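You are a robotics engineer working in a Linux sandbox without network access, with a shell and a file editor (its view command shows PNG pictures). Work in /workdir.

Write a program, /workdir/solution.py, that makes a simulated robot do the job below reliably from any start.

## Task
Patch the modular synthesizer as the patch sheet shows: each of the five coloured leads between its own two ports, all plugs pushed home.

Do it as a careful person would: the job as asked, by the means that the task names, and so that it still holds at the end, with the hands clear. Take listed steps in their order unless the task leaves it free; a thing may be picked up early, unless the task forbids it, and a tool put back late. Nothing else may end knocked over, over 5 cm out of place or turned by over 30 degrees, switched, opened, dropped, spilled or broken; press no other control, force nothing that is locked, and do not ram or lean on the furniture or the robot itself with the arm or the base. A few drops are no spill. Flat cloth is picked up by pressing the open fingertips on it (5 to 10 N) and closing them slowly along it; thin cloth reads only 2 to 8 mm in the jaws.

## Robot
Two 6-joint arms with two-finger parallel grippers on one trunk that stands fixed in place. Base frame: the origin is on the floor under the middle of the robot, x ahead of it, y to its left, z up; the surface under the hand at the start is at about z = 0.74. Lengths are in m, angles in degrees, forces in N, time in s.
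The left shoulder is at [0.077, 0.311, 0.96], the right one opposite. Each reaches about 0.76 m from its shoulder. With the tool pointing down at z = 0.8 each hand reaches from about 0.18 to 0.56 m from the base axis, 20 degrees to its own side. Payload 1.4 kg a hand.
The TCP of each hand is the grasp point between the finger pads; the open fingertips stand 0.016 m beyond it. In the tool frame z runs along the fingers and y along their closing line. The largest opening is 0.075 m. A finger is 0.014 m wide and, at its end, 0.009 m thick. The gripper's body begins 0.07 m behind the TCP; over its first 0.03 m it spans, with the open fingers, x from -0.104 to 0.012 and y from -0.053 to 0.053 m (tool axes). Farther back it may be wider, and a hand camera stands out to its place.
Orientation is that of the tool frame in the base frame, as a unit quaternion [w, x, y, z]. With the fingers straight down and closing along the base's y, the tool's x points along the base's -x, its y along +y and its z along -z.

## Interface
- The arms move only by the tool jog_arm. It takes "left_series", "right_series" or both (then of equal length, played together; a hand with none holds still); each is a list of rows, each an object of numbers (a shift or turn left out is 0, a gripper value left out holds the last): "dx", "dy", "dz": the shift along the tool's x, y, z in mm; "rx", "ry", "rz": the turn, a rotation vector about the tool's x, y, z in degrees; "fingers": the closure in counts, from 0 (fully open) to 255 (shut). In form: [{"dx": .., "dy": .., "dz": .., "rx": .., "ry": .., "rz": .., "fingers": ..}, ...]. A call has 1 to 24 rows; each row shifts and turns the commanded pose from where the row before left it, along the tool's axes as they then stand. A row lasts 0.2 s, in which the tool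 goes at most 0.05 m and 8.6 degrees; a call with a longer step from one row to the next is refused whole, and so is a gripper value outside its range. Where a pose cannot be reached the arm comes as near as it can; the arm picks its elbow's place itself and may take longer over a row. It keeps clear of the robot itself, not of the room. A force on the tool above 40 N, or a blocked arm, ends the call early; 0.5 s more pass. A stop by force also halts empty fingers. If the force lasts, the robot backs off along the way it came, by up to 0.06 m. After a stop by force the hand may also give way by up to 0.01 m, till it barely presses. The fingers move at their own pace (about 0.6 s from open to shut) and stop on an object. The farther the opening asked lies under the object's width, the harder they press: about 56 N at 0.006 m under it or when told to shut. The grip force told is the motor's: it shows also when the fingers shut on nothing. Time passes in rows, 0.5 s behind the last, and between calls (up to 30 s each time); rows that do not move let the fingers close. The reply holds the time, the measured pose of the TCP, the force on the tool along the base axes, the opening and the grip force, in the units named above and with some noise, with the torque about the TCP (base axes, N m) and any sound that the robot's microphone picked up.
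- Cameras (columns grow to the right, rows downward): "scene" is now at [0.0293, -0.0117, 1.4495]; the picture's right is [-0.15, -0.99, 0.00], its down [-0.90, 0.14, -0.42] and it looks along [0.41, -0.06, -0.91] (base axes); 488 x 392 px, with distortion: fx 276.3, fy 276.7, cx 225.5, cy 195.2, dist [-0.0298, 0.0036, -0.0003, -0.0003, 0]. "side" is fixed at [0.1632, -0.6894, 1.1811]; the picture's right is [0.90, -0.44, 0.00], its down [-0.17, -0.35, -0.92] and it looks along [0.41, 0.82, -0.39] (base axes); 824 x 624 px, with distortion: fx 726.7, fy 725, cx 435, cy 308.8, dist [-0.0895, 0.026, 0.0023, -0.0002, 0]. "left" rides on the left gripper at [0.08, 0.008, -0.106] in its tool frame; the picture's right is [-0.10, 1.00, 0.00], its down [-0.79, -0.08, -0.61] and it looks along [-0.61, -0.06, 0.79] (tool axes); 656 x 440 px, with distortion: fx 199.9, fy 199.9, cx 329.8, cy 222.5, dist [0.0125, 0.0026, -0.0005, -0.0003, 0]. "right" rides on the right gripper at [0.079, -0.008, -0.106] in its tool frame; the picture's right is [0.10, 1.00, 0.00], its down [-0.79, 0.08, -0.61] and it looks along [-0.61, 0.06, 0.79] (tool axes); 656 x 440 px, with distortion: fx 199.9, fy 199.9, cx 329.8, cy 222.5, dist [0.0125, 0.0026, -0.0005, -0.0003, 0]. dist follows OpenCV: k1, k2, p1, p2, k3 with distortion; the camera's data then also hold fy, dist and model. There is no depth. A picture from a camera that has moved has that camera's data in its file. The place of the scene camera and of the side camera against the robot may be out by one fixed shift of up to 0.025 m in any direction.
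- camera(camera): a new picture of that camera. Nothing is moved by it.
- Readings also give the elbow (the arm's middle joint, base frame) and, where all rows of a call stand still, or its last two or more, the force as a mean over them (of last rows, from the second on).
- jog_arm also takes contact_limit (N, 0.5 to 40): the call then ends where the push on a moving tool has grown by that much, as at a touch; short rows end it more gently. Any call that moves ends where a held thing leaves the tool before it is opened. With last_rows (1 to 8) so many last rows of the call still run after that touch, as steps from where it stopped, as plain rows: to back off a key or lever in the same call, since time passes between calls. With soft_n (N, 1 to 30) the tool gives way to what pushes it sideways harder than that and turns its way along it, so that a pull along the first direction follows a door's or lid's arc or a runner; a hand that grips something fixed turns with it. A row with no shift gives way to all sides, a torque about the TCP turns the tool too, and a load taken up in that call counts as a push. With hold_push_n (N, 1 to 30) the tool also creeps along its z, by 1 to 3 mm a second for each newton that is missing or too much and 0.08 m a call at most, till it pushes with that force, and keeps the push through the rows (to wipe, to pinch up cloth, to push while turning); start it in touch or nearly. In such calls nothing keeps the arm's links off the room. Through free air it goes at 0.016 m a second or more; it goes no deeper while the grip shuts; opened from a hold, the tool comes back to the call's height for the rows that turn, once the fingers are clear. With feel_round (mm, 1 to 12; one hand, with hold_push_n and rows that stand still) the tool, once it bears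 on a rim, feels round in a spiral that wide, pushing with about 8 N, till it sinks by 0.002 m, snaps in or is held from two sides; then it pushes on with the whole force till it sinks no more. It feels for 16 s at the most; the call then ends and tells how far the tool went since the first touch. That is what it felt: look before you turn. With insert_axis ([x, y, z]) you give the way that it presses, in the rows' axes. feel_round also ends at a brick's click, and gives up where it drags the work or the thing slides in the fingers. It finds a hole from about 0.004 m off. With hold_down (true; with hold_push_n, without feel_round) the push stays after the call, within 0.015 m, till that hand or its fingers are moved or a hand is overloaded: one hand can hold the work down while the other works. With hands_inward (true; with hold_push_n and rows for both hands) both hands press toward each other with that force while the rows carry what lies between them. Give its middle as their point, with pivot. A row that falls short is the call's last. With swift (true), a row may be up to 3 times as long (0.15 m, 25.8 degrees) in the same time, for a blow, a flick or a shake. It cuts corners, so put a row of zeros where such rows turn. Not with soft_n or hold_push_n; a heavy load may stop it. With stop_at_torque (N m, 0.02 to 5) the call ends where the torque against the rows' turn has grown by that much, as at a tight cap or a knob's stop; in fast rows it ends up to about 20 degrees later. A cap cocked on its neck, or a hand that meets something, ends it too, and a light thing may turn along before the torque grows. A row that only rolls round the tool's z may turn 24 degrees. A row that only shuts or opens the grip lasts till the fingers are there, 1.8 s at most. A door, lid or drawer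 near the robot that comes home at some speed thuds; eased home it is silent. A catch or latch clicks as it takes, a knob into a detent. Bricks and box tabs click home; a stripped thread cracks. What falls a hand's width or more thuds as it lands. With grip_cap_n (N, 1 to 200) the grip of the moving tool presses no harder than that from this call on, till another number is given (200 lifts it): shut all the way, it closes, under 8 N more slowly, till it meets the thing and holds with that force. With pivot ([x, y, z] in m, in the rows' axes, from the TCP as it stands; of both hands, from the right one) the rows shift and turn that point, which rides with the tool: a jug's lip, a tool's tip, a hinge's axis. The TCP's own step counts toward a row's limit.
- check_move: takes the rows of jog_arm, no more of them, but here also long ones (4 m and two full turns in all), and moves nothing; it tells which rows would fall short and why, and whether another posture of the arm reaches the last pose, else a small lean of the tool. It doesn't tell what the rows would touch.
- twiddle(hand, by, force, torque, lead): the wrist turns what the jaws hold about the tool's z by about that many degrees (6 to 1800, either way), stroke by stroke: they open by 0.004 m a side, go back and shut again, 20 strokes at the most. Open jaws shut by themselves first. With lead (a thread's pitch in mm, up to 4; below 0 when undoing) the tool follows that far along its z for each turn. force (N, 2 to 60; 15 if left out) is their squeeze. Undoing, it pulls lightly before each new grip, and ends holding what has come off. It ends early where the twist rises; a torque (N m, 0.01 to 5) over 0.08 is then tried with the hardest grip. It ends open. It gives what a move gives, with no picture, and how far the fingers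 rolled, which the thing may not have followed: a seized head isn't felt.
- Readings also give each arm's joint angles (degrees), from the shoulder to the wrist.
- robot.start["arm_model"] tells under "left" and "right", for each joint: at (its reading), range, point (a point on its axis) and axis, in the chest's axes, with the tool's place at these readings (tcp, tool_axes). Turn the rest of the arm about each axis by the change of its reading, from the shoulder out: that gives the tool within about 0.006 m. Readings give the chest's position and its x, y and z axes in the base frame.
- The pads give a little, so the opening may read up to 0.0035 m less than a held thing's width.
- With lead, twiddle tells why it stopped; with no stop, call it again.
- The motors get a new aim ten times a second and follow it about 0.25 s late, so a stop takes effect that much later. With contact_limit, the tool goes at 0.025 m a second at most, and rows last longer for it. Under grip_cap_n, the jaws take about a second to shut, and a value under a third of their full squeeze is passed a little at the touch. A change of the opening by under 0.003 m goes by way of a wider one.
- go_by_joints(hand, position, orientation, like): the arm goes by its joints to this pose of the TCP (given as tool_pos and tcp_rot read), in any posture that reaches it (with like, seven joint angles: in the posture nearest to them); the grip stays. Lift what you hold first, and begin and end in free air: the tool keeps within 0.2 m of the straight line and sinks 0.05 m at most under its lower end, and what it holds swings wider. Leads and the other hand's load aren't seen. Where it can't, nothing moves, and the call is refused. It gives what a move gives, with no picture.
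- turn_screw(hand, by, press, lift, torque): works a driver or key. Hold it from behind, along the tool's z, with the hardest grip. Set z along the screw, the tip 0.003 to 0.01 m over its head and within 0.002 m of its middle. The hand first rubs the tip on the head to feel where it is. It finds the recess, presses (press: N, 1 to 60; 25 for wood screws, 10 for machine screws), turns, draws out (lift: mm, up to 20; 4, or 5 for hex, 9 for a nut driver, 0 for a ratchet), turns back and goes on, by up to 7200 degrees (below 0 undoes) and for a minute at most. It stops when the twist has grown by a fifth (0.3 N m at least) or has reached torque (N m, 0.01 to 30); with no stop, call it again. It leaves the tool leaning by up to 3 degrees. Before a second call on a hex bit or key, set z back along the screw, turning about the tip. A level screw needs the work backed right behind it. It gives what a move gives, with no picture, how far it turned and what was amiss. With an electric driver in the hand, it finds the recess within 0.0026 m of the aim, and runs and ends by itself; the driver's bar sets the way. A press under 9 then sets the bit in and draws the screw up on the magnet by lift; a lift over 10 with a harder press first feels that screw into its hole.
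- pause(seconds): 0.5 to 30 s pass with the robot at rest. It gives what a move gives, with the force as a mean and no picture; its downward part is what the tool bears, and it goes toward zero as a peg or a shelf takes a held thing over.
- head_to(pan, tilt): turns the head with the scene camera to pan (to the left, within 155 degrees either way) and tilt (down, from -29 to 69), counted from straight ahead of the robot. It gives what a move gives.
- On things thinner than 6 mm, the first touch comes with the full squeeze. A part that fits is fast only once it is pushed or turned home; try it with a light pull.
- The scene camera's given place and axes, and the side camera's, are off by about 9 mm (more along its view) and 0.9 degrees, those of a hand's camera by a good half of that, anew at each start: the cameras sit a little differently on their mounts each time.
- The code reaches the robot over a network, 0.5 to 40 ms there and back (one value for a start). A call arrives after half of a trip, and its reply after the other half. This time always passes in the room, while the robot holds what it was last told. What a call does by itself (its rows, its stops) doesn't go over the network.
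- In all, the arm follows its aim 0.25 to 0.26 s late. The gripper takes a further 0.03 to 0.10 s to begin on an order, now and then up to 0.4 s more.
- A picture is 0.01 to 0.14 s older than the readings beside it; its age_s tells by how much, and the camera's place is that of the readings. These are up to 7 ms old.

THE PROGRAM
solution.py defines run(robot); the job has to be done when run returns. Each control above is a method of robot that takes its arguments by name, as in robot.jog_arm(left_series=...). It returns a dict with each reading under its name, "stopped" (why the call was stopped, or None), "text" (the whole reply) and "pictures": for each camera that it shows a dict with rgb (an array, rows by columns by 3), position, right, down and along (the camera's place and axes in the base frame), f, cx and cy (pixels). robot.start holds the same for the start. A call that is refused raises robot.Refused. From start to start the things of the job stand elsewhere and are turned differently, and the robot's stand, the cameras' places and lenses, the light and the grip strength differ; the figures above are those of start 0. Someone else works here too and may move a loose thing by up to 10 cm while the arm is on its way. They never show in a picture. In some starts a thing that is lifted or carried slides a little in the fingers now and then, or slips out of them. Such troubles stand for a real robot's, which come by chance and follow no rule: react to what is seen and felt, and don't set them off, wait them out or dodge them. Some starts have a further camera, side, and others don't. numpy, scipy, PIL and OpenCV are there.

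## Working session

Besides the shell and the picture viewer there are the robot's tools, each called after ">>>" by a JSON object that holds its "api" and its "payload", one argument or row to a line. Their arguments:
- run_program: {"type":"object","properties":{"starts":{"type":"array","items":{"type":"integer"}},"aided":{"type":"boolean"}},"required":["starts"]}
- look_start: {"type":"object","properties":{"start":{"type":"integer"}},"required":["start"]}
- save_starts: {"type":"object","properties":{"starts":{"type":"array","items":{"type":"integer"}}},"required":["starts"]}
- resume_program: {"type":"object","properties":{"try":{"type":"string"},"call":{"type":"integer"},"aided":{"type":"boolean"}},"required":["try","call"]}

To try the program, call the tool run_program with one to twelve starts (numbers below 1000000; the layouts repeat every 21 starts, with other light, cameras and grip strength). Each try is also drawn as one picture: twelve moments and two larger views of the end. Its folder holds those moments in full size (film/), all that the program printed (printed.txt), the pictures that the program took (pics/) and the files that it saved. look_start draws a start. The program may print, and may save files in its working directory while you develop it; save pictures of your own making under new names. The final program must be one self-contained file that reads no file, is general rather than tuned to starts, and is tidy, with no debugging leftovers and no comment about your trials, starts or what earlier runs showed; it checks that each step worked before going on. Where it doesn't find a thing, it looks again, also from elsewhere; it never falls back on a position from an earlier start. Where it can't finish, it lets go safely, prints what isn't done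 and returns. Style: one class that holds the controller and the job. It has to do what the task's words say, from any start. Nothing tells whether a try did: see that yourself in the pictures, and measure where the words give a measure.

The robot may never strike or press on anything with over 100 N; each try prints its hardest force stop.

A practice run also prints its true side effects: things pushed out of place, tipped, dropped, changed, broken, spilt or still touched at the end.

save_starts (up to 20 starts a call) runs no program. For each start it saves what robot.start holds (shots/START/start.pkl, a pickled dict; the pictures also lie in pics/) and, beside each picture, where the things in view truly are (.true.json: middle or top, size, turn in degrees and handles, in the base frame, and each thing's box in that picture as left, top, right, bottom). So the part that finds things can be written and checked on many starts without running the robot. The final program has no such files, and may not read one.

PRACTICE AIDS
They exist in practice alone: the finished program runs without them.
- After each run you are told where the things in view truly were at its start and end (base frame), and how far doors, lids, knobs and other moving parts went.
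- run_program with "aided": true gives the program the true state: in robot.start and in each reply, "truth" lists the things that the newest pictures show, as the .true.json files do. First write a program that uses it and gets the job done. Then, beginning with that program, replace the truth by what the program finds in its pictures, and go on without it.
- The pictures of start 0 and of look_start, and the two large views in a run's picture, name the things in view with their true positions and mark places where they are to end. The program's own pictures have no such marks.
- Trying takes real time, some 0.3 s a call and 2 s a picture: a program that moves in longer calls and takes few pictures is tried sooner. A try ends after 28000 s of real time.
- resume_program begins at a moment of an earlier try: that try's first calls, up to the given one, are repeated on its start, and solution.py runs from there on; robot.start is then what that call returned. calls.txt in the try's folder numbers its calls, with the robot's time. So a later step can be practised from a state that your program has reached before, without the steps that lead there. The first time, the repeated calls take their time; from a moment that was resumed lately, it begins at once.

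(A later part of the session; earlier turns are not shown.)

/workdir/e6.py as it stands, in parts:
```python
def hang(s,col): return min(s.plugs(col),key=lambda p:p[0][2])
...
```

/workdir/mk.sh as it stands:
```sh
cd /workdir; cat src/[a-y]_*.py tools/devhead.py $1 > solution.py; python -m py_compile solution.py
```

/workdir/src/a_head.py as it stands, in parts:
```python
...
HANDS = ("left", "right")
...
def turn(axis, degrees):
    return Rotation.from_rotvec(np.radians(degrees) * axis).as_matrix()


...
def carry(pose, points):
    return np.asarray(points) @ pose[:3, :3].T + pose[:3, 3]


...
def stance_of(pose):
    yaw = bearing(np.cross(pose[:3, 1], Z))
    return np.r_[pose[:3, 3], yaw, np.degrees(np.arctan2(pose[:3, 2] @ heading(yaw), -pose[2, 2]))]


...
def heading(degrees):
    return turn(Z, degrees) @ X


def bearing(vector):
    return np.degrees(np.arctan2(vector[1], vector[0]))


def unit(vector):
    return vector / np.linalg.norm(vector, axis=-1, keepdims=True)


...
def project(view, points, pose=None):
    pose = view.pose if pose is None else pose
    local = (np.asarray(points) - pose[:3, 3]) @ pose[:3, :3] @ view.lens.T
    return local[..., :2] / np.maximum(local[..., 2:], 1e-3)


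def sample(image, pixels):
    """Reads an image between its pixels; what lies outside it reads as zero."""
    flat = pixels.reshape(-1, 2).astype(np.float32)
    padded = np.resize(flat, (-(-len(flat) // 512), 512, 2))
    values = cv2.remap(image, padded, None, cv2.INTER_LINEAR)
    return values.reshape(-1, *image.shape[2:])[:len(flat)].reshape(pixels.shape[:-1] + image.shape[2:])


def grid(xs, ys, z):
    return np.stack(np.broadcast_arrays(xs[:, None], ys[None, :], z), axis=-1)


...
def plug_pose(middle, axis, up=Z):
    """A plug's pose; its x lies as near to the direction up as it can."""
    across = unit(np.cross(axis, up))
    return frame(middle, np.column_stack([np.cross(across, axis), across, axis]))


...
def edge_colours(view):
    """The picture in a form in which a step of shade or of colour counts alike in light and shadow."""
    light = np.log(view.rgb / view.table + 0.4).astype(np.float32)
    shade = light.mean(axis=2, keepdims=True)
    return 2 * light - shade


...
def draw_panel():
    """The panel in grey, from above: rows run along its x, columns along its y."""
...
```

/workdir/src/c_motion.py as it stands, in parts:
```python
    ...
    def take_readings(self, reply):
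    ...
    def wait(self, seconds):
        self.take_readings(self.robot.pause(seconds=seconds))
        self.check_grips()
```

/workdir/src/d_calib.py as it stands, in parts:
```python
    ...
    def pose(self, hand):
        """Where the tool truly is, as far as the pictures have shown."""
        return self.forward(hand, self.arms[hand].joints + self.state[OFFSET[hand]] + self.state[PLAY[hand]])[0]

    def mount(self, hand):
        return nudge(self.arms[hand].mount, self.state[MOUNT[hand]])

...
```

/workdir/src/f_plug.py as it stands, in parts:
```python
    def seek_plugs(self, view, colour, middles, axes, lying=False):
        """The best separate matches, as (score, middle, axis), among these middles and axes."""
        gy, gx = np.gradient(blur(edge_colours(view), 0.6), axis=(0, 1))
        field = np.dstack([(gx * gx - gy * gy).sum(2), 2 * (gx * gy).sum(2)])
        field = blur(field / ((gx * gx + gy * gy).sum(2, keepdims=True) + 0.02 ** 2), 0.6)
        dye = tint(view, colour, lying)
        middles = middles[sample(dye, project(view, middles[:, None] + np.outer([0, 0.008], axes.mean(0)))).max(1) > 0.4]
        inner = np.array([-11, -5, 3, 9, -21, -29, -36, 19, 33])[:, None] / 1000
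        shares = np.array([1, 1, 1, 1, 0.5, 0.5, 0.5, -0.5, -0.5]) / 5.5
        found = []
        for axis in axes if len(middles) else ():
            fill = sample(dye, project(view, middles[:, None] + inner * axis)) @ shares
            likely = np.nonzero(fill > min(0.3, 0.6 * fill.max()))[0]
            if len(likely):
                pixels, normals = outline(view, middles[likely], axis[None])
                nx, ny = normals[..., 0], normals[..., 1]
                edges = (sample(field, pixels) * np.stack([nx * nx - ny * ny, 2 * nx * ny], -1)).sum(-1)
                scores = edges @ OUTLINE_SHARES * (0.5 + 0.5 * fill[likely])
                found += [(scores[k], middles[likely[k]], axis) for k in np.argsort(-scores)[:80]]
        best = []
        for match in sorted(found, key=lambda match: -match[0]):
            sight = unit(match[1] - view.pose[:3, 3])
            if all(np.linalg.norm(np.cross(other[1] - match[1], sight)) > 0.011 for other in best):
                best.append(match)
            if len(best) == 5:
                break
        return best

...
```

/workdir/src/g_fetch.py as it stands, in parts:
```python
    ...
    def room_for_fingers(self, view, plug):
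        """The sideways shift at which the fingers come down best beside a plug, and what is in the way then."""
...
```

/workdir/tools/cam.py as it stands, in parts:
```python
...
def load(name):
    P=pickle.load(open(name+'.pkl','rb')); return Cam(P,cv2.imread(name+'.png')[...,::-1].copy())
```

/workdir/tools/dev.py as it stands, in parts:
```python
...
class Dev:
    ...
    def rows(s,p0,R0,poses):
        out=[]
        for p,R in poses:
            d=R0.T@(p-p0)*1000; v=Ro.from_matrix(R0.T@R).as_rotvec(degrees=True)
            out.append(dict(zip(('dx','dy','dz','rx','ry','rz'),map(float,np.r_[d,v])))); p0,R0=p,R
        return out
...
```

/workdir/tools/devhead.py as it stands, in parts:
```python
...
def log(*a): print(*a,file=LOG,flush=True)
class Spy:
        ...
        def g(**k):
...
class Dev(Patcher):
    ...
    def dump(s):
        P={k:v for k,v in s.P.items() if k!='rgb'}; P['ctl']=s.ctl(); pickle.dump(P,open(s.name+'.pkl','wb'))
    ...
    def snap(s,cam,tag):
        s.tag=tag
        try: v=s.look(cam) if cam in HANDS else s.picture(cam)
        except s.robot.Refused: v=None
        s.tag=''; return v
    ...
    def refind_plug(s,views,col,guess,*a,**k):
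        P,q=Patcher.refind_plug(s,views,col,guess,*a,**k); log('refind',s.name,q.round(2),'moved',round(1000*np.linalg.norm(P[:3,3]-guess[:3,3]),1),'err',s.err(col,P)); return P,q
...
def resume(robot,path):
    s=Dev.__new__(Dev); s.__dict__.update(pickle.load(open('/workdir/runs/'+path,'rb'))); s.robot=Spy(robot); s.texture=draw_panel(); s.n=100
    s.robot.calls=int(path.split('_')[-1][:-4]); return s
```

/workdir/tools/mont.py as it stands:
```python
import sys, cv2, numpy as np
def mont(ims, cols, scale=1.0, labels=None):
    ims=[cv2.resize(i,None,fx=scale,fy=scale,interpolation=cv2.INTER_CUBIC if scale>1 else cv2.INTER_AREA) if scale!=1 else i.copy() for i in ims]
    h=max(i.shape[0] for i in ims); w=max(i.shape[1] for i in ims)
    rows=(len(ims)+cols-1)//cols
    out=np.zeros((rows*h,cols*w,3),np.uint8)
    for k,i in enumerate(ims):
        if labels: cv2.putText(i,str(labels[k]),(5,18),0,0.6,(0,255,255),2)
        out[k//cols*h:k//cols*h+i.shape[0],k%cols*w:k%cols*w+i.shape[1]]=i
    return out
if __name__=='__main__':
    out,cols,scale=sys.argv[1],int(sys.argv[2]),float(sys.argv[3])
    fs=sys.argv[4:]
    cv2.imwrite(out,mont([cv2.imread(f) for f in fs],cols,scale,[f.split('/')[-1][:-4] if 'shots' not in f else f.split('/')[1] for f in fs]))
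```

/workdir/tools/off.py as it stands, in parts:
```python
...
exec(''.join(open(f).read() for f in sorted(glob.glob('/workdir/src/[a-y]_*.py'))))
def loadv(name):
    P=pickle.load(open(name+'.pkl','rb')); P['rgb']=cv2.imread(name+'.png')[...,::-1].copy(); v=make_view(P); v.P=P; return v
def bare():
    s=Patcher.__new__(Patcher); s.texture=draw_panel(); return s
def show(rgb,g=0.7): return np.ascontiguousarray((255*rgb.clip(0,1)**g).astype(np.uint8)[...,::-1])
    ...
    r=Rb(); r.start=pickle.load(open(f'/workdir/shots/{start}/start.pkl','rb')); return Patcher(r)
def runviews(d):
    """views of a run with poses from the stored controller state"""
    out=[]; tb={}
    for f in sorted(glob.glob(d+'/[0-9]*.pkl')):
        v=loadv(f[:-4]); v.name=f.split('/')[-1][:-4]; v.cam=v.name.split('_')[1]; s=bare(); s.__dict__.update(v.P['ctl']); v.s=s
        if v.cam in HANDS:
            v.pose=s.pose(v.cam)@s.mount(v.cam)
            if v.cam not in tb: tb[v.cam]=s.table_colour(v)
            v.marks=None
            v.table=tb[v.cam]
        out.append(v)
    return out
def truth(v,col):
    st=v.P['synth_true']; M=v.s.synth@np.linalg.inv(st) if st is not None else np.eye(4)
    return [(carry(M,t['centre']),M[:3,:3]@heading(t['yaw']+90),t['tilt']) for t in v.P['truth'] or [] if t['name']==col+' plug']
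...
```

>>> {"api": "resume_program", "payload": {
  "try": "030_start32",
  "call": 47,
  "aided": true
}}

```text
start 32: the program ran to its end; ended at 76 s after 15 calls; force stops 0; side effects: ms white lead b is still touched; picture: runs/031_start32/film.png
truly, at the start (base frame, m): red synth lead middle [0.308, -0.137, 0.744]; red plug middle [0.384, -0.076, 0.746], turned -62.0 degrees; red plug middle [0.401, -0.108, 0.746], turned -63.0 degrees; yellow synth lead middle [0.413, 0.174, 0.743]; yellow plug middle [0.488, 0.236, 0.746], turned -62.0 degrees; yellow plug middle [0.507, 0.199, 0.746], turned -62.0 degrees; green synth lead middle [0.324, -0.203, 0.743]; green plug middle [0.422, -0.197, 0.746], turned -98.0 degrees; green plug middle [0.416, -0.237, 0.746], turned -99.0 degrees; blue synth lead middle [0.32, 0.096, 0.743]; blue plug middle [0.413, 0.124, 0.746], turned -86.0 degrees; blue plug middle [0.416, 0.082, 0.746], turned -86.0 degrees; white synth lead middle [0.294, -0.019, 0.743]; white plug middle [0.38, 0.029, 0.746], turned -73.0 degrees; white plug middle [0.392, -0.011, 0.746], turned -73.0 degrees; low block middle [0.305, 0.395, 0.755], turned -86.0 degrees
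truly, at the end (base frame, m): red synth lead middle [0.308, -0.137, 0.744]; red plug middle [0.384, -0.076, 0.746], turned -62.0 degrees; red plug middle [0.401, -0.108, 0.746], turned -63.0 degrees; yellow synth lead middle [0.413, 0.174, 0.743]; yellow plug middle [0.488, 0.236, 0.746], turned -62.0 degrees; yellow plug middle [0.507, 0.199, 0.746], turned -62.0 degrees; green synth lead middle [0.324, -0.203, 0.743]; green plug middle [0.422, -0.197, 0.746], turned -98.0 degrees; green plug middle [0.416, -0.237, 0.746], turned -99.0 degrees; blue synth lead middle [0.32, 0.096, 0.743]; blue plug middle [0.413, 0.124, 0.746], turned -86.0 degrees; blue plug middle [0.416, 0.082, 0.746], turned -86.0 degrees; white synth lead middle [0.428, 0.036, 1.01]; white plug middle [0.459, 0.058, 0.846], turned 47.0 degrees; white plug middle [0.395, -0.005, 1.094], turned 54.0 degrees; low block middle [0.305, 0.318, 0.755], turned -94.0 degrees
truly, parts that move: brown mailer left inner wall turns from 90 (shut) to 0 (open) degrees: -0 at the start, -0 to -0 on the way, -0 at the end
```

```bash
cd /workdir && ls runs/031_start32/*.png | sed 's#.*/##' | tr '\n' ' '; python - <<'E'
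import cv2,glob,numpy as np,sys
sys.path.insert(0,'/workdir/tools')
from mont import mont
f=sorted(glob.glob('/workdir/runs/031_start32/1*side*.png')); g=sorted(glob.glob('/workdir/runs/031_start32/1*scene*.png'))
ims=[cv2.resize(cv2.imread(x)[:500,100:700],(480,400)) for x in f]+[cv2.resize(cv2.imread(x)[20:260,100:388],(480,400),interpolation=cv2.INTER_CUBIC) for x in g[:4 if f else 5]]
cv2.imwrite('/workdir/v/a.png',mont(ims,3))
E
```

```text
100_side_k0.png 101_scene_k0.png 102_side_k1.png 103_scene_k1.png 104_side_k2.png 105_scene_k2.png 106_side_let.png 107_scene_let.png 108_side_back.png 109_scene_back.png film.png 
```

View /workdir/v/a.png

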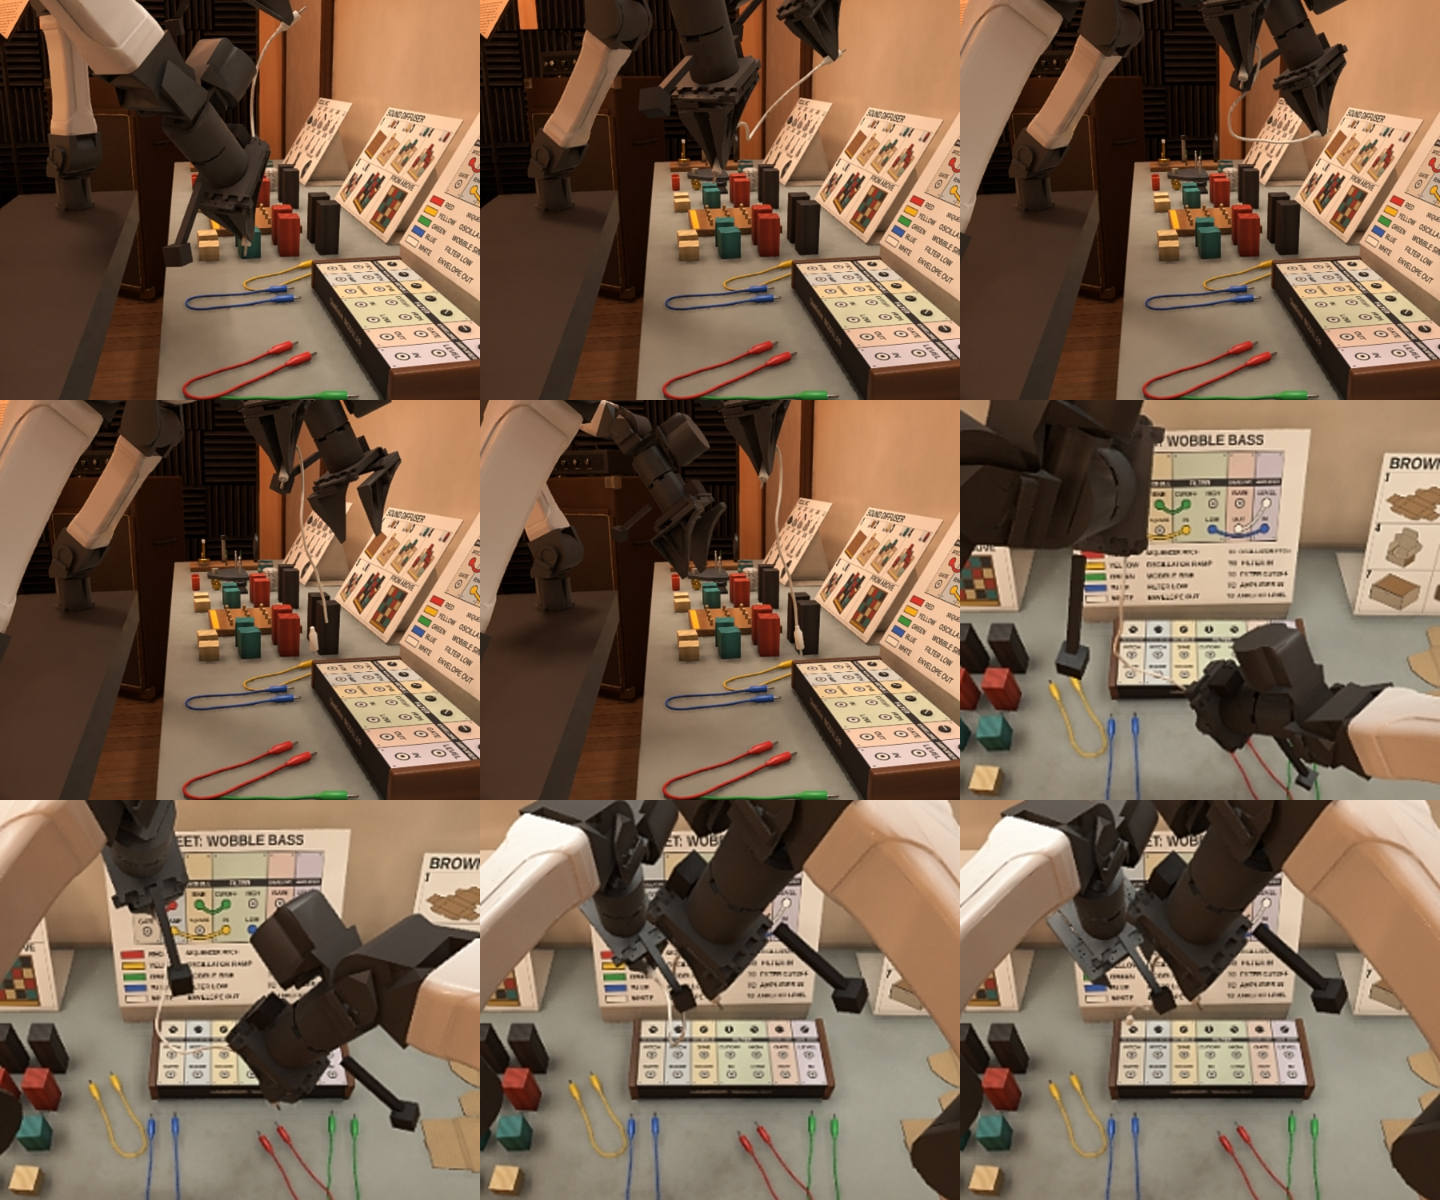

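```bash
cd /workdir && cat runs/030_start38/log.txt | tail -22 | cut -c1-160 | head -12; tail -5 runs/030_start38/calls.txt; ls runs/030_start38/film; cat > e11.py <<'E'
def run(robot):
    print(robot.start['text'][:900]); s=resume(robot,'030_start38/ctl_13.pkl'); s.take_readings(robot.start); s.snap('right','a'); s.snap('side','a'); s.wait(1); print(s.arms['right'].width)
E
sh mk.sh e11.py
```

```text
  look 004_right_10 40 0.7 [ 2.1 -0.8  0.7]
  look 005_left_12 39 0.9 [0.6 2.7 0.6]
  look 006_right_13 39 2.8 [-2.9  4.4 -0.3]
== prepared 13 15.8
  look 008_left_over0 22 2.7 [ 2.   1.1 -0.8]
  look 009_right_over0 25 2.1 [ 2.1  0.1 -0.7]
  look 010_left_over1 35 4.4 [-0.2 -1.7  1.4]
  look 011_right_over1 32 1.8 [-0.5  0.4  0.9]
  look 012_left_over2 10 3.9 [ 1.9 -0.7 -1. ]
  look 013_right_over2 10 1.9 [ 1.4  1.1 -0.4]
  look 014_right_26 18 2.8 [ 1.4 -2.5 -0.6]
refind 014_right_26 [0.55] moved 7.0 err [-1.9  1.9 -0.1] tilt 90/90
27 32.4 s jog_arm
28 33.2 s jog_arm
29 33.9 s jog_arm
30 36.1 s jog_arm
31 37.1 s jog_arm
00_0s.png
01_5s.png
02_5s.png
03_5s.png
04_12s.png
05_18s.png
06_18s.png
07_23s.png
08_28s.png
09_33s.png
10_33s.png
11_37s.png
```

>>> {"api": "resume_program", "payload": {
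  "try": "030_start38",
  "call": 31,
  "aided": true
}}

```text
start 38: the program ran to its end; ended at 41 s after 3 calls; force stops 0; side effects: ms white lead b is still touched; picture: runs/032_start38/film.png
truly, at the start (base frame, m): red synth lead middle [0.304, -0.127, 0.743]; red plug middle [0.384, -0.071, 0.746], turned -68.0 degrees; red plug middle [0.4, -0.11, 0.746], turned -68.0 degrees; yellow synth lead middle [0.447, 0.268, 0.743]; yellow plug middle [0.545, 0.247, 0.746], turned -126.0 degrees; yellow plug middle [0.521, 0.213, 0.746], turned -126.0 degrees; green synth lead middle [0.388, -0.223, 0.743]; green plug middle [0.483, -0.247, 0.746], turned -117.0 degrees; green plug middle [0.464, -0.284, 0.746], turned -117.0 degrees; blue synth lead middle [0.296, 0.074, 0.744]; blue plug middle [0.396, 0.093, 0.746], turned -89.0 degrees; blue plug middle [0.387, 0.043, 0.746], turned -96.0 degrees; white synth lead middle [0.278, 0.041, 0.743]; white plug middle [0.363, 0.017, 0.746], turned -124.0 degrees; white plug middle [0.366, -0.013, 0.746], turned -112.0 degrees; low block middle [0.305, 0.318, 0.755], turned -94.0 degrees
truly, at the end (base frame, m): red synth lead middle [0.304, -0.127, 0.743]; red plug middle [0.384, -0.071, 0.746], turned -68.0 degrees; red plug middle [0.4, -0.11, 0.746], turned -68.0 degrees; yellow synth lead middle [0.447, 0.268, 0.743]; yellow plug middle [0.545, 0.247, 0.746], turned -126.0 degrees; yellow plug middle [0.521, 0.213, 0.746], turned -126.0 degrees; green synth lead middle [0.388, -0.223, 0.743]; green plug middle [0.483, -0.247, 0.746], turned -117.0 degrees; green plug middle [0.464, -0.284, 0.746], turned -117.0 degrees; blue synth lead middle [0.297, 0.074, 0.744];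 blue plug middle [0.396, 0.093, 0.746], turned -89.0 degrees; blue plug middle [0.387, 0.043, 0.746], turned -96.0 degrees; white synth lead middle [0.277, 0.04, 0.744]; white plug middle [0.363, 0.015, 0.746], turned -123.0 degrees; white plug middle [0.366, -0.01, 0.745], turned -111.0 degrees; modular synthesizer middle [0.55, -0.006, 0.766], turned -90.0 degrees
time: 37.0
left_tool_pos: [0.324, 0.3006, 0.9819]
left_tcp_rot: [0.138, 0.109, 0.984, -0.008]
left_force: [1.5, -0.5, 0.3]
left_mean force: [1.81, -0.26, 0.3]
left_moment: [0.03, 0.07, 0.02]
left_width: 0.075
left_grasp_force: 0.1
left_joint angles: [0.2, -7.0, 0.0, 110.0, 61.3, 87.4, -12.1]
left_elbow: [0.0451, 0.3023, 1.2195]
right_tool_pos: [0.3637, -0.0003, 0.7691]
right_tcp_rot: [0.167, 0.224, 0.96, 0.002]
right_force: [0.1, 0.4, 5.0]
right_mean force: [-1.85, -1.62, 5.5]
right_moment: [-0.09, 0.08, 0.02]
right_width: 0.0004
right_grasp_force: 45.2
right_joint angles: [45.5, 40.6, 0.0, 98.9, 30.0, 106.2, 70.3]
right_elbow: [0.1944, -0.165, 1.1584]
right joints allow a turn about the tool's z of: [40.0, -200.0]
chest position: [0.0001, 0.0002, 0.96]
chest axes: [[1.0, 0.0, 0.0], [0.0, 1.0, 0.0], [0.0, 0.0, 1.0]]
head pan, tilt: [0.0, 58.0]
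0.0004
```

```bash
cd /workdir && python - <<'E'
import cv2,glob,numpy as np,sys
sys.path.insert(0,'/workdir/tools')
from mont import mont
a=cv2.imread('runs/030_start38/014_right_26.png'); b=cv2.imread(glob.glob('runs/032_start38/1*right*.png')[0]); c=glob.glob('runs/032_start38/1*side*.png')
ims=[cv2.resize(x[90:250,230:430][::-1,::-1],(600,480),interpolation=cv2.INTER_CUBIC) for x in (a,b)]
if c: ims.append(cv2.resize(cv2.imread(c[0])[380:620,200:500],(600,480),interpolation=cv2.INTER_CUBIC))
cv2.imwrite('/workdir/v/a.png',mont(ims,3))
E
grep settle runs/030_start*/log.txt | awk '{print}' | sed 's#runs/030_##; s#/log.txt:##' | grep -n "" | awk -F: '{print $2}' | tr -s ' ' | head -40 | tr '\n' '|'
```

```text
start21 settle right [0.8 2.7 4.4] -> [-1.2 0.7 -0.1] 1|start21 settle left [2. 1.6 0.8] -> [ 0.1 -0.2 -0.6] 1|start22 settle left [ 1.4 -3.1 2.9] -> [-0.3 -1.2 0.5] 3|start22 settle right [ 2.1 -3.7 0.5] -> [0.5 0.3 0.4] 2|start22 settle left [0.4 2. 2.1] -> [ 0. -0.4 -0.8] 1|start23 settle right [1.4 1. 3.5] -> [ 0. -0.5 0.7] 2|start23 settle left [ 2.4 2.3 -0.4] -> [ 0.5 -0.7 0.4] 1|start23 settle right [ 2.3 -1.8 1.1] -> [-0.1 0.8 0.4] 1|start24 settle left [ 0.8 -1.8 3.8] -> [ 0.3 -0.5 0.4] 3|start24 settle right [-1.2 -2.2 1.5] -> [-0.8 1.1 -0.2] 1|start24 settle left [-24.5 13.5 11.7] -> [-1.3 0.1 -0.5] 2|start29 settle right [2.9 0.7 2.9] -> [0.5 0.4 0.2] 3|start29 settle left [-2. 4.1 -1.3] -> [-0.8 0.1 -0.3] 3|start29 settle right [ 1.1 -1.5 1. ] -> [-0.8 0.8 -0.7] 2|start31 settle right [ 4.4 -1.1 3.6] -> [-0.5 0.1 -1.2] 1|start31 settle left [1.7 4.1 1.8] -> [0.7 1. 0.5] 2|start31 settle right [-0.4 -5.1 1.6] -> [ 0.6 0.8 -0.9] 1|start32 settle left [ 2.2 -2.1 5.7] -> [-0.4 -0.8 -0.5] 1|start32 settle right [-0.4 -3.1 -0.8] -> [0.9 0.6 0.5] 1|start32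 settle left [115.7 -73.9 -60.5] -> [0. 0. 0.] 4|start33 settle right [3.4 1.7 3.1] -> [-0.1 0.7 0.2] 3|start33 settle left [1.3 2.4 1.3] -> [-0.2 0.5 -0.2] 3|start33 settle right [-0.3 3.3 0.3] -> [-0.2 2.4 3.4] 4|start35 settle right [2.9 0.4 6.1] -> [ 0.1 -0.3 -0.2] 1|start35 settle left [-0.2 3.4 0.3] -> [-0.5 -1. 0.1] 1|start35 settle right [ 0. -1.5 1.8] -> [1. 0.2 0.2] 2|start36 settle right [2.1 1.3 5.6] -> [-0.2 -0. -1.1] 1|start36 settle left [-0.6 3.9 2.6] -> [ 0.9 -0.2 -0.8] 1|start36 settle right [ 0.4 -3.2 0.6] -> [0.2 0.5 0.8] 4|start37 settle left [ 1.5 -2.2 4.5] -> [-0.3 -0.4 0.4] 2|start37 settle right [ 1.1 -3.6 0.8] -> [0.1 0.3 0.3] 1|start37 settle left [-0.9 3.5 -0.4] -> [1. 0.4 0.7] 4|start38 settle right [1.6 1.3 6.1] -> [-0.7 -0.9 -0.9] 2|
```

View /workdir/v/a.png

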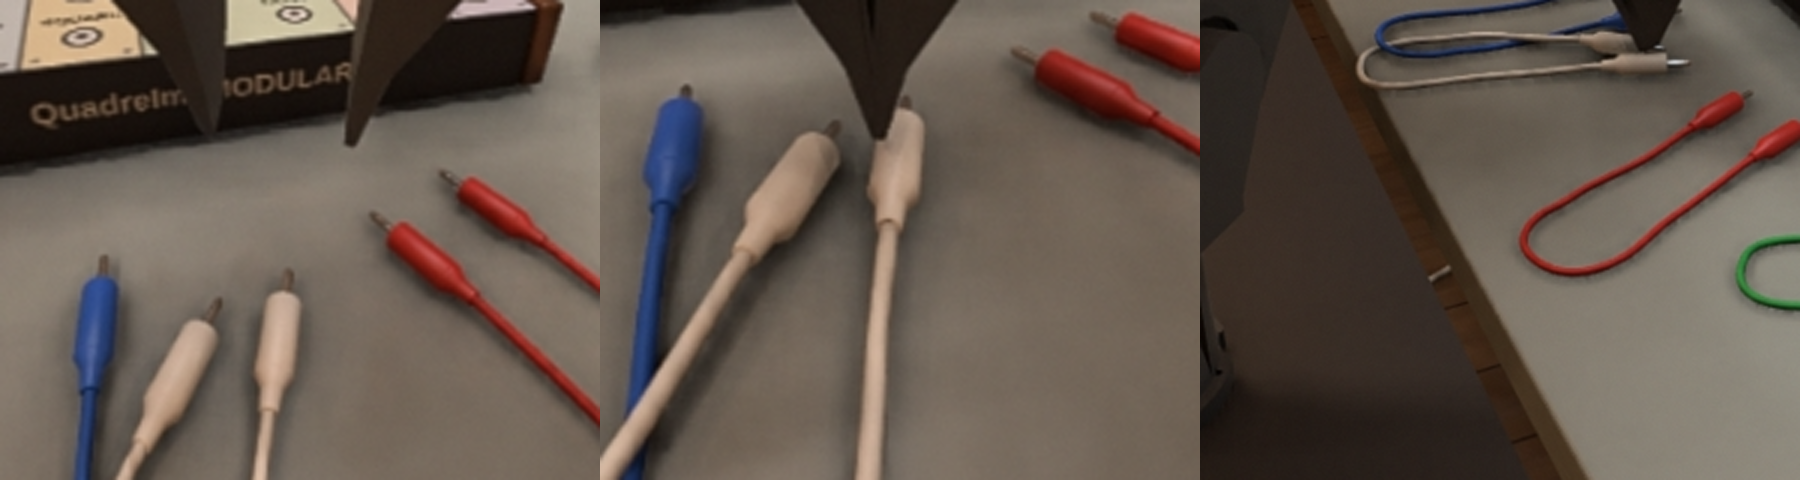

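```bash
cd /workdir && cat > /tmp/v2.py <<'E'
exec(open('/workdir/tools/off.py').read())
v=[v for v in runviews('runs/030_start38') if v.name.startswith('014')][0]; s=v.s
for c,a,t in truth(v,'white'): print(c,s.room_for_fingers(v,plug_pose(c,a)))
s.arms['right'].joints=np.radians([45.5, 40.6, 98.9, 30.0, 106.2, 70.3]); print(s.pose('right')[:3,3], stance_of(s.pose('right')))
w=loadv(glob.glob('runs/032_start38/1*right*.pkl')[0][:-4]); w.pose=s.pose('right')@s.mount('right'); w.table=v.table
for c,a,t in truth(v,'red')+truth(v,'blue')[1:]:
  col='red' if c[1]<0 else 'blue'
  P,q=s.refind_plug([w],col,plug_pose(c,a),.008,[.005,.002,.002,.1,.01],True); print(q,(P[:3,3]-c)*1000)
E
python /tmp/v2.py
```

```text
[0.3568 0.0133 0.746 ] (np.float64(0.16434523809523807), np.float64(-0.002))
[ 0.3601 -0.0167  0.746 ] (np.float64(0.023809523809523808), np.float64(0.0))
[ 0.3606 -0.0077  0.7674] [  0.3606  -0.0077   0.7674 -22.3737  20.5989]
[0.6706] [-1.3508  1.4728 -1.0929]
[0.6415] [-3.0872  3.5443  0.1163]
[0.5763] [-1.2517  1.4346 -0.6891]
```

```bash
cd /workdir && cat > /tmp/v3.py <<'E'
exec(open('/workdir/tools/off.py').read())
ims=[]; D=[]
for d in sorted(glob.glob('runs/030_start*')):
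    V=[v for v in runviews(d) if 'hang' in v.name or 'round' in v.name]
    for v in V:
        c=min(truth(v,'white'),key=lambda p:p[0][2])[0]; v.true=c; v.run=d[-2:]; del v.P; v.s=None; D.append(v)
        if d[-2:] in('22','29','31','35'):
            p=np.round(project(v,c)).astype(int); im=cv2.copyMakeBorder(show(v.rgb),99,99,99,99,0)[p[1]+99-55:p[1]+99+55,p[0]+99-30:p[0]+99+30]
            ims.append(cv2.resize(im[::-1,::-1],None,fx=2,fy=2,interpolation=cv2.INTER_CUBIC))
for v in D: v.rgb=v.rgb.astype(np.float16); v.grey=v.clear=None
pickle.dump(D,open('/tmp/hang.pkl','wb')); print(len(D))
cv2.imwrite('v/a.png',mont(ims,12))
E
python /tmp/v3.py
```

```text
Still running in the background as job /tmp/bash_jobs.1000/5bc118cdf615 (pid 5844).
```

View /workdir/v/a.png

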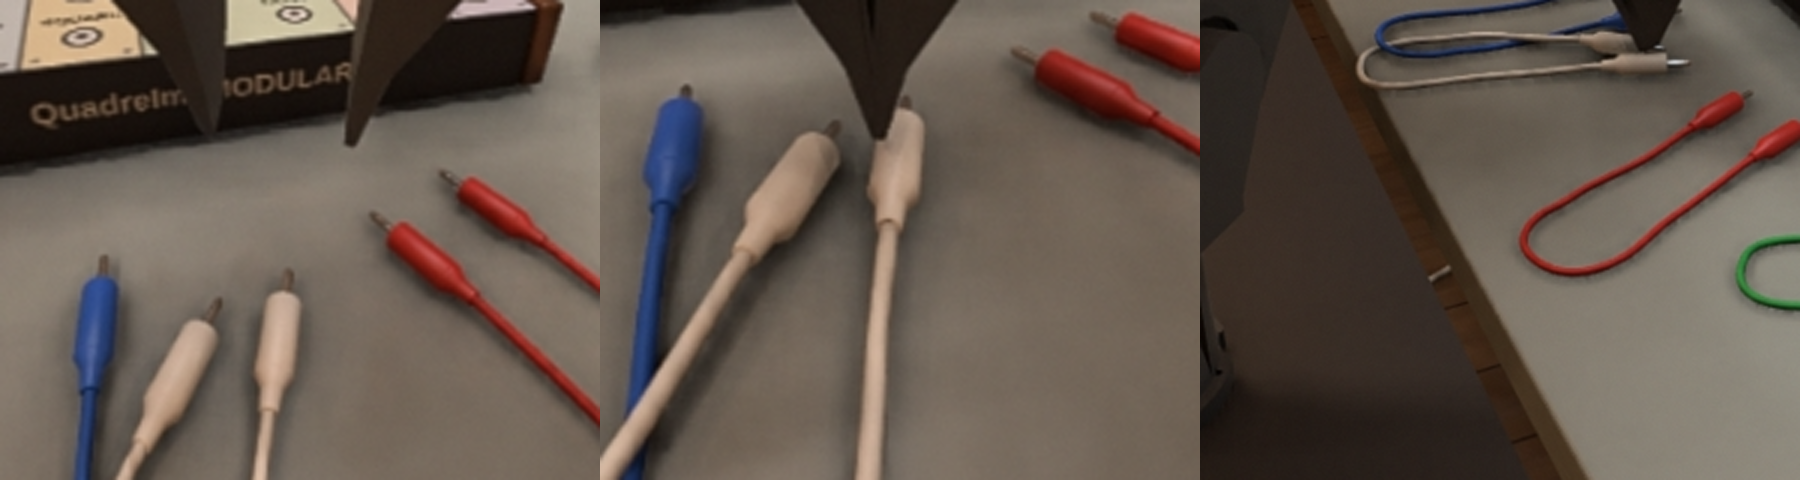

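```bash
ps aux --sort=-%cpu | head -5 | cut -c1-150; free -m; ls -la /tmp/hang.pkl; cat /tmp/bash_jobs.1000/5bc118cdf615/stderr | tail -3
```

```text
USER       PID %CPU %MEM    VSZ   RSS TTY      STAT START   TIME COMMAND
agent     5870 33.3  0.1   7112  4224 ?        R    12:42   0:00 ps aux --sort=-%cpu
root      5220  0.6  0.0      0     0 ?        I    12:09   0:12 [kdamond.0]
               total        used        free      shared  buff/cache   available
Mem:            3987        1391        2496          13         323        2595
Swap:              0           0           0ls: cannot access '/tmp/hang.pkl': No such file or directory
```

```bash
kill -- -$(cat /tmp/bash_jobs.1000/5bc118cdf615/pid); cd /workdir && python - <<'E'
s=open('tools/off.py').read()
i=s.index('def runviews'); j=s.index('def truth')
s=s[:i]+'''def runviews(d,*pats):
    """views of a run (lazily) with poses from the stored controller state"""
    for f in sorted(glob.glob(d+'/[0-9]*.pkl')):
        if pats and not any(p in f.split('/')[-1] for p in pats): continue
        v=loadv(f[:-4]); v.name=f.split('/')[-1][:-4]; v.cam=v.name.split('_')[1]; s=bare(); s.__dict__.update(v.P['ctl']); v.s=s; v.run=d.split('start')[-1]
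        if v.cam in HANDS: v.pose=s.pose(v.cam)@s.mount(v.cam); v.marks=None; v.table=s.table.get(v.cam)
        yield v
'''+s[j:]
s=s.replace("s.texture=draw_panel(); return s","s.texture=TEX; return s").replace("def loadv","TEX=draw_panel()\ndef loadv")
open('tools/off.py','w').write(s)
E
cat > /tmp/v3.py <<'E'
exec(open('/workdir/tools/off.py').read())
ims=[]; t=time.time()
for st in (22,29,31,35):
    for v in runviews(f'runs/030_start{st}','hang','round'):
        c=min(truth(v,'white'),key=lambda p:p[0][2])[0]
        p=np.round(project(v,c)).astype(int); im=cv2.copyMakeBorder(show(v.rgb),99,99,99,99,0)[p[1]+99-55:p[1]+99+55,p[0]+99-30:p[0]+99+30]
        ims.append(cv2.resize(im[::-1,::-1],None,fx=2,fy=2,interpolation=cv2.INTER_CUBIC))
cv2.imwrite('v/a.png',mont(ims,12)); print(time.time()-t)
E
time timeout 200 python /tmp/v3.py
```

```text
2.5378832817077637
real	0m5.558s
user	0m5.749s
sys	0m0.344s
```

View /workdir/v/a.png

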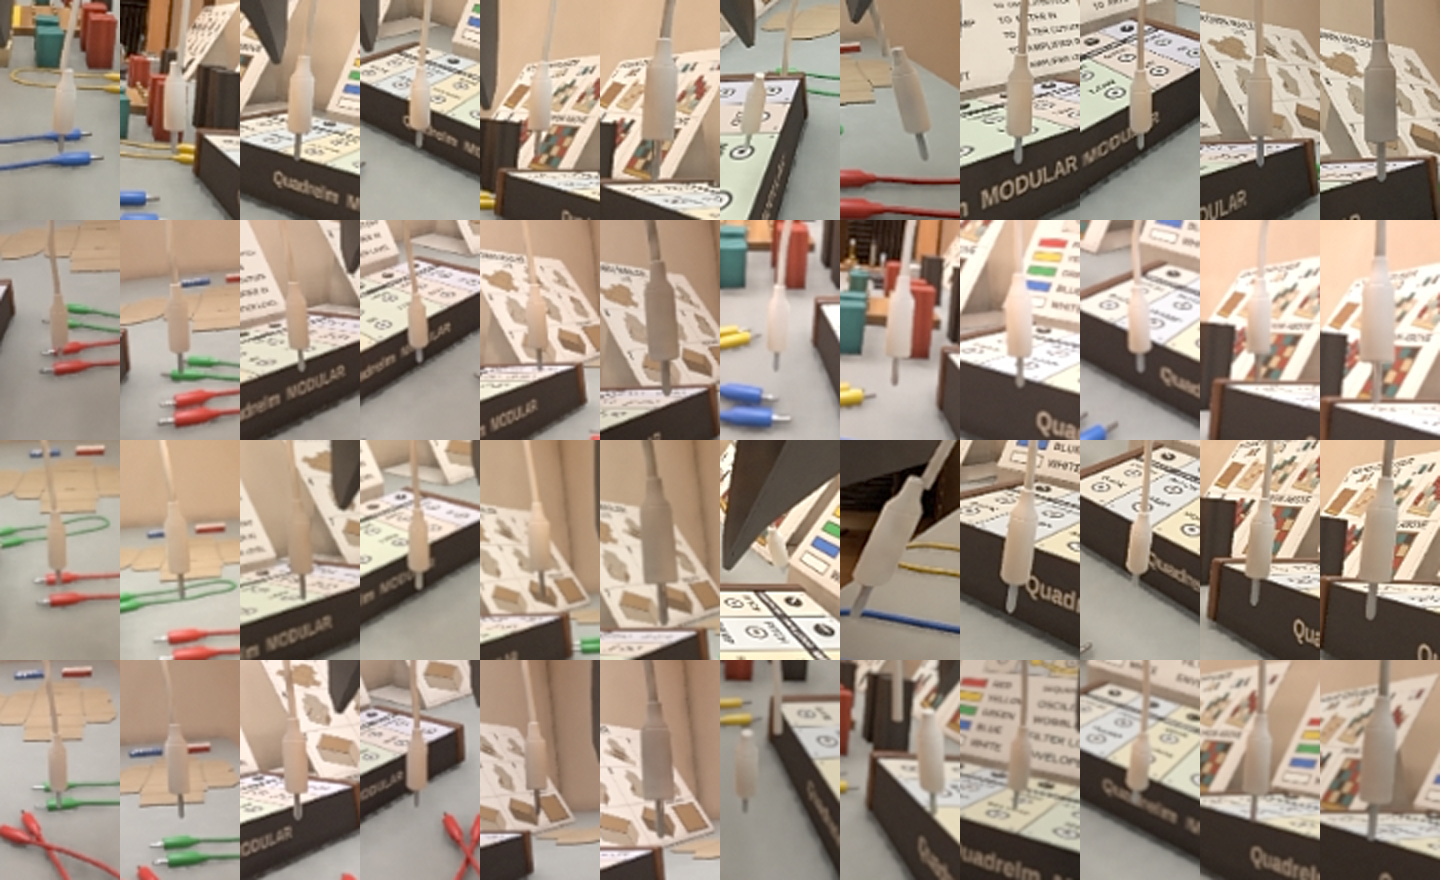

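```bash
cd /workdir; cat > /tmp/f1.py <<'E'
exec(open('/workdir/tools/off.py').read())
src=open('src/f_plug.py').read().replace('len(best) == 5','len(best) == 12').replace('> 0.011 for','> 0.006 for'); exec('class P2(Patcher):\n'+src)
s=P2.__new__(P2); out=[]; rng=np.random.default_rng(1)
for d in sorted(glob.glob('runs/030_start*')):
  for v in runviews(d,'hang1','hang22','hang23','hang24'):
    c=min(truth(v,'white'),key=lambda p:p[0][2])[0]
    if c[2]>.88: continue
    guess=c+rng.normal(size=3)*.008
    steps = np.arange(-0.05, 0.05, 0.0012); sight = heading(bearing(guess - v.pose[:3, 3]))
    sheet = carry(plug_pose(guess, -Z, sight), grid(steps, steps, 0.0).reshape(-1, 3)[:, ::-1])
    m=s.seek_plugs(v,'white',np.vstack([sheet + d * sight for d in (-0.025, 0, 0.025)]),np.array([turn(sight, a) @ -Z for a in range(-12, 13, 6)]))
    E=edge_colours(v); rows=[]
    for sc,mid,ax in m:
        ac=unit(np.cross(ax,unit(v.pose[:3,3]-mid))); zz,rr=np.arange(-70,36.1,.5)/1000,np.arange(-14,14.1,.5)/1000
        px=project(v,mid+zz[:,None,None]*ax+rr[None,:,None]*ac)
        rows.append((sc,np.linalg.norm(np.cross(mid-c,unit(c-v.pose[:3,3])))*1000,sample(v.rgb/v.table,px).astype(np.float16),200/np.linalg.norm(mid-v.pose[:3,3])/1000))
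    out.append((v.run,v.name[-2:],rows))
pickle.dump(out,open('/tmp/cands.pkl','wb'))
for k in '01234':
    print(k,' '.join(f"{next((i for i,r in enumerate(rows) if r[1]<4.5),'x')}:{max([r[0] for r in rows if r[1]<4.5]+[0]):.2f}/{max([r[0] for r in rows if r[1]>9]+[0]):.2f}" for run,n,rows in out if n[1]==k))
E
time timeout 500 python /tmp/f1.py
```

```text
0 0:0.52/0.35 1:0.45/0.49 0:0.50/0.36 x:0.00/0.46 0:0.51/0.38 0:0.52/0.35 0:0.55/0.40 0:0.63/0.39 0:0.45/0.29 0:0.55/0.40 2:0.40/0.44
1 0:0.53/0.28 1:0.46/0.49 0:0.54/0.33 0:0.59/0.47 0:0.43/0.29 0:0.43/0.32 0:0.56/0.49 0:0.54/0.35 0:0.53/0.29 0:0.57/0.31 0:0.76/0.57
2 0:0.48/0.43 0:0.63/0.47 0:0.59/0.35 0:0.55/0.39 0:0.44/0.41 0:0.40/0.37 0:0.54/0.37 0:0.54/0.33 0:0.51/0.51 0:0.44/0.42 0:0.51/0.48 0:0.47/0.40 0:0.52/0.37 0:0.53/0.38 0:0.47/0.37 0:0.57/0.38 0:0.49/0.40 0:0.57/0.36 0:0.60/0.48 0:0.63/0.41
3 0:0.51/0.34 0:0.46/0.37 0:0.54/0.32 0:0.54/0.43 0:0.44/0.34 0:0.47/0.36 0:0.51/0.36 0:0.58/0.29 0:0.46/0.31 0:0.55/0.37 0:0.46/0.37 0:0.55/0.38 0:0.57/0.30 0:0.50/0.32 0:0.46/0.36 0:0.52/0.30 0:0.52/0.38 0:0.45/0.26 0:0.42/0.39 0:0.49/0.34
4 0:0.49/0.45 9:0.35/0.43 0:0.55/0.39 0:0.45/0.45 5:0.38/0.40 1:0.45/0.45 0:0.44/0.39 x:0.00/0.46 11:0.35/0.49 0:0.48/0.45 0:0.60/0.43 0:0.52/0.37 0:0.59/0.46 0:0.47/0.39 1:0.48/0.52 0:0.66/0.44 0:0.51/0.44 0:0.45/0.45 0:0.52/0.44 0:0.52/0.42
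real	3m44.810s
user	4m3.625s
sys	0m11.595s
```

```bash
cd /workdir && cat > /tmp/f2.py <<'E'
import pickle,numpy as np,cv2
from scipy.optimize import minimize
np.set_printoptions(precision=2,suppress=True,linewidth=200)
out=pickle.load(open('/tmp/cands.pkl','rb'))
def feats(sc,P,k):
    L=np.log(P.astype(np.float32)+.4); E=2*L-L.mean(2,keepdims=True); E=cv2.GaussianBlur(E,(0,0),.6/k*2)
    gz,gr=np.gradient(E,axis=(0,1)); gz,gr=(gz**2).sum(2)*(2/k)**2,(gr**2).sum(2)*(2/k)**2
    bl=lambda a: cv2.GaussianBlur(a,(0,0),.6/k*2)
    par=bl((gr-gz)/(gr+gz+.02**2)); cro=bl(gz/(gr+gz+.02**2)); 
    at=lambda A,zs,rs: np.array([[A[int((z+70)*2),int(round((r+14)*2))] for r in rs] for z in zs])
    col=at(E,(7,0,-9,-21,-32,-42,-55),(0,))[:,0]
    return [sc, at(cro,(-9,-5,-1,3,7),(-2.5,0,2.5)).mean(), at(np.sqrt(gz),(-9,-5,-1,3,7),(-2.5,0,2.5)).clip(0,.05).mean()*20, at(par,(17,21,25,-27,-33),(-5.5,5.5)).clip(0).mean(),
      at(par,(-36,-43,-50),(-2.1,2.1)).mean(), at(np.sqrt(gz),(-29,-35,-42),(0,)).clip(0,.05).mean()*20, np.linalg.norm(col[0]-col[2]).clip(0,.4), np.linalg.norm(col[4]-col[2]).clip(0,.4), at(par,(-9,-3,3,9),(-5.5,5.5)).mean(0).min(), at(par,(-9,-3,3,9),(-8.5,8.5)).clip(0).mean()]
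G=[]
for run,n,rows in out:
    pos=[r for r in rows if r[1]<4.5][:1]; neg=[r for r in rows if r[1]>7]
    if pos: G.append(np.array([feats(r[0],r[2],r[3]) for r in pos+neg]))
A=np.vstack([g[1:] for g in G]); B=np.array([g[0] for g in G]); print(B.mean(0),B.std(0)); print(A.mean(0),A.std(0))
for use in ([0],[0,1],[0,2],[0,2,3],[0,2,4],[0,2,5],[0,2,6],[0,2,7],[0,2,8],[0,2,9],[0,2,3,4],[0,2,3,4,5],list(range(10))):
    f=lambda w: sum(np.logaddexp.reduce(g[:,use]@w)-g[0,use]@w for g in G)+.002*w@w
    w=minimize(f,np.zeros(len(use))).x; m=np.array([(g[0,use]@w-(g[1:,use]@w).max())/w[0] for g in G])
    print(use,w/w[0],round(f(w),1),'top1',(m>0).sum(),len(m),'pos',np.percentile(B[:,use]@w/w[0],[2,10,50]),'neg',np.percentile([(g[1:,use]@w).max()/w[0] for g in G],[50,90,98]))
E
time timeout 300 python /tmp/f2.py
```

```text
[0.51 0.16 0.34 0.14 0.53 0.47 0.23 0.18 0.6  0.28] [0.07 0.06 0.12 0.13 0.22 0.23 0.11 0.11 0.18 0.2 ]
[0.33 0.25 0.5  0.27 0.37 0.53 0.22 0.25 0.22 0.33] [0.06 0.17 0.24 0.15 0.35 0.27 0.15 0.14 0.32 0.17]
[0] [1.] 33.4 top1 72 80 pos [0.37 0.44 0.51] neg [0.38 0.48 0.51]
[0, 1] [ 1.   -0.02] 33.3 top1 70 80 pos [0.36 0.43 0.51] neg [0.38 0.47 0.51]
[0, 2] [ 1.   -0.05] 32.7 top1 70 80 pos [0.34 0.42 0.5 ] neg [0.37 0.45 0.5 ]
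[0, 2, 3] [ 1.   -0.03 -0.19] 25.9 top1 75 80 pos [0.32 0.39 0.47] neg [0.32 0.4  0.44]
[0, 2, 4] [ 1.   -0.05  0.09] 28.5 top1 72 80 pos [0.4  0.44 0.54] neg [0.41 0.51 0.56]
[0, 2, 5] [ 1.   -0.05 -0.  ] 32.7 top1 70 80 pos [0.34 0.42 0.5 ] neg [0.37 0.45 0.5 ]
[0, 2, 6] [ 1.   -0.31  0.42] 24.1 top1 73 80 pos [0.36 0.41 0.5 ] neg [0.36 0.46 0.48]
[0, 2, 7] [ 1.   -0.05 -0.02] 32.7 top1 70 80 pos [0.34 0.42 0.5 ] neg [0.36 0.44 0.5 ]
[0, 2, 8] [ 1.   -0.04  0.04] 32.1 top1 71 80 pos [0.36 0.45 0.53] neg [0.39 0.48 0.52]
[0, 2, 9] [ 1.   -0.06 -0.13] 26.7 top1 74 80 pos [0.29 0.37 0.45] neg [0.33 0.39 0.43]
[0, 2, 3, 4] [ 1.   -0.04 -0.2   0.09] 22.9 top1 75 80 pos [0.36 0.42 0.51] neg [0.36 0.44 0.49]
[0, 2, 3, 4, 5] [ 1.   -0.03 -0.23  0.06 -0.05] 22.0 top1 74 80 pos [0.31 0.37 0.47] neg [0.32 0.4  0.44]
[0, 1, 2, 3, 4, 5, 6, 7, 8, 9] [ 1.   -0.   -0.2  -0.31  0.07 -0.08  0.28  0.03  0.11 -0.21] 12.5 top1 77 80 pos [0.3  0.35 0.46] neg [0.28 0.35 0.39]
real	0m6.478s
user	0m6.149s
sys	0m0.524s
```

```bash
cd /workdir && for s in 22 23 24 29 31 33 35 36 37; do echo $s $(grep "^true" runs/030_start$s/log.txt | tail -5 | cut -c7- | tr -d '.\n' | tr -s ' ') "   ||" $(grep "^true" runs/030_start$s/log.txt | head -2 | cut -c7- | tr -d '.\n' | tr -s ' '); done; sed -n 47,66p runs/030_start22/calls.txt | tr '\n' ' '; grep -h " > " runs/030_start{21,24,33}/log.txt | cut -c1-200
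```

```text
22 [ 41 -11 -6] 14 [-59 14 -8] 8 [ 0 19 -9] 7 [ -5 9 -10] 4 [ -5 9 -10] 4    || [-17 9 6] 7 [16 29 3] 5
23 [ 20 -23 9] 5 [ 20 -23 9] 5 [ 20 -23 9] 5 [ 20 -23 9] 5 [ 20 -23 9] 5    || [ -7 -25 3] 3 [ -7 -25 3] 3
24 [ 1 2 -18] 4 [ 0 2 -18] 4 [ -0 3 -18] 4 [ -0 3 -18] 4 [ -0 3 -18] 4    || [-8 26 1] 3 [-7 26 1] 3
29 [-9 3 -3] 8 [-8 7 -3] 7 [-8 6 -3] 7 [-8 6 -3] 7 [-8 6 -3] 7    || [ 14 -28 -7] 3 [ 14 -28 -7] 3
31 [115 61 26] 35 [-96 -34 -4] 17 [-25 -5 -17] 4 [-13 0 -17] 5 [-12 1 -17] 5    || [ -4 -29 3] 3 [ -4 -29 3] 3
33 [101 58 16] 32 [-92 -44 -1] 16 [-24 -11 -15] 1 [-11 -4 -16] 4 [ -9 -3 -16] 5    || [-10 -25 1] 1 [-10 -25 1] 1
35 [ 16 -16 -8] 7 [25 -7 -6] 9 [41 -4 -1] 14 [ 11 -11 -6] 8 [ 4 -13 -7] 7    || [ -9 -24 2] 4 [ -9 -24 2] 4
36 [58 30 -1] 18 [-47 -52 0] 19 [-16 -15 -10] 3 [-10 -11 -10] 3 [-10 -11 -10] 3    || [ -8 -26 2] 3 [ -8 -26 2] 3
37 [35 56 15] 11 [ 19 -19 7] 8 [19 31 9] 5 [19 25 8] 4 [19 25 8] 4    || [-10 23 2] 3 [-10 23 2] 3
47 59.6 s jog_arm 48 60.3 s jog_arm 49 61.4 s jog_arm 50 67.6 s jog_arm 51 68.6 s jog_arm 52 69.8 s jog_arm 53 72.8 s jog_arm 54 74.9 s jog_arm 55 77.5 s pause 56 77.5 s camera 57 79.3 s jog_arm 58 79.3 s camera 59 81.8 s jog_arm 60 81.9 s camera 61 83.7 s jog_arm 62 83.8 s camera 63 85.9 s jog_arm 64 85.9 s camera 65 87.9 s jog_arm 66 87.9 s camera   > 47 right hand out of reach, approached as far as the arm can: row 18 (row 18: joint 4 at its end (1 is at the shoulder); short by 0.0
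  > 51 left hand out of reach, approached as far as the arm can: row 1 (row 1: the arm can't take that pose from this posture; short by 0
  > 52 right hand out of reach, approached as far as the arm can: row 4 (row 4: joint 4 at its end (1 is at the shoulder); short by 0.018
```

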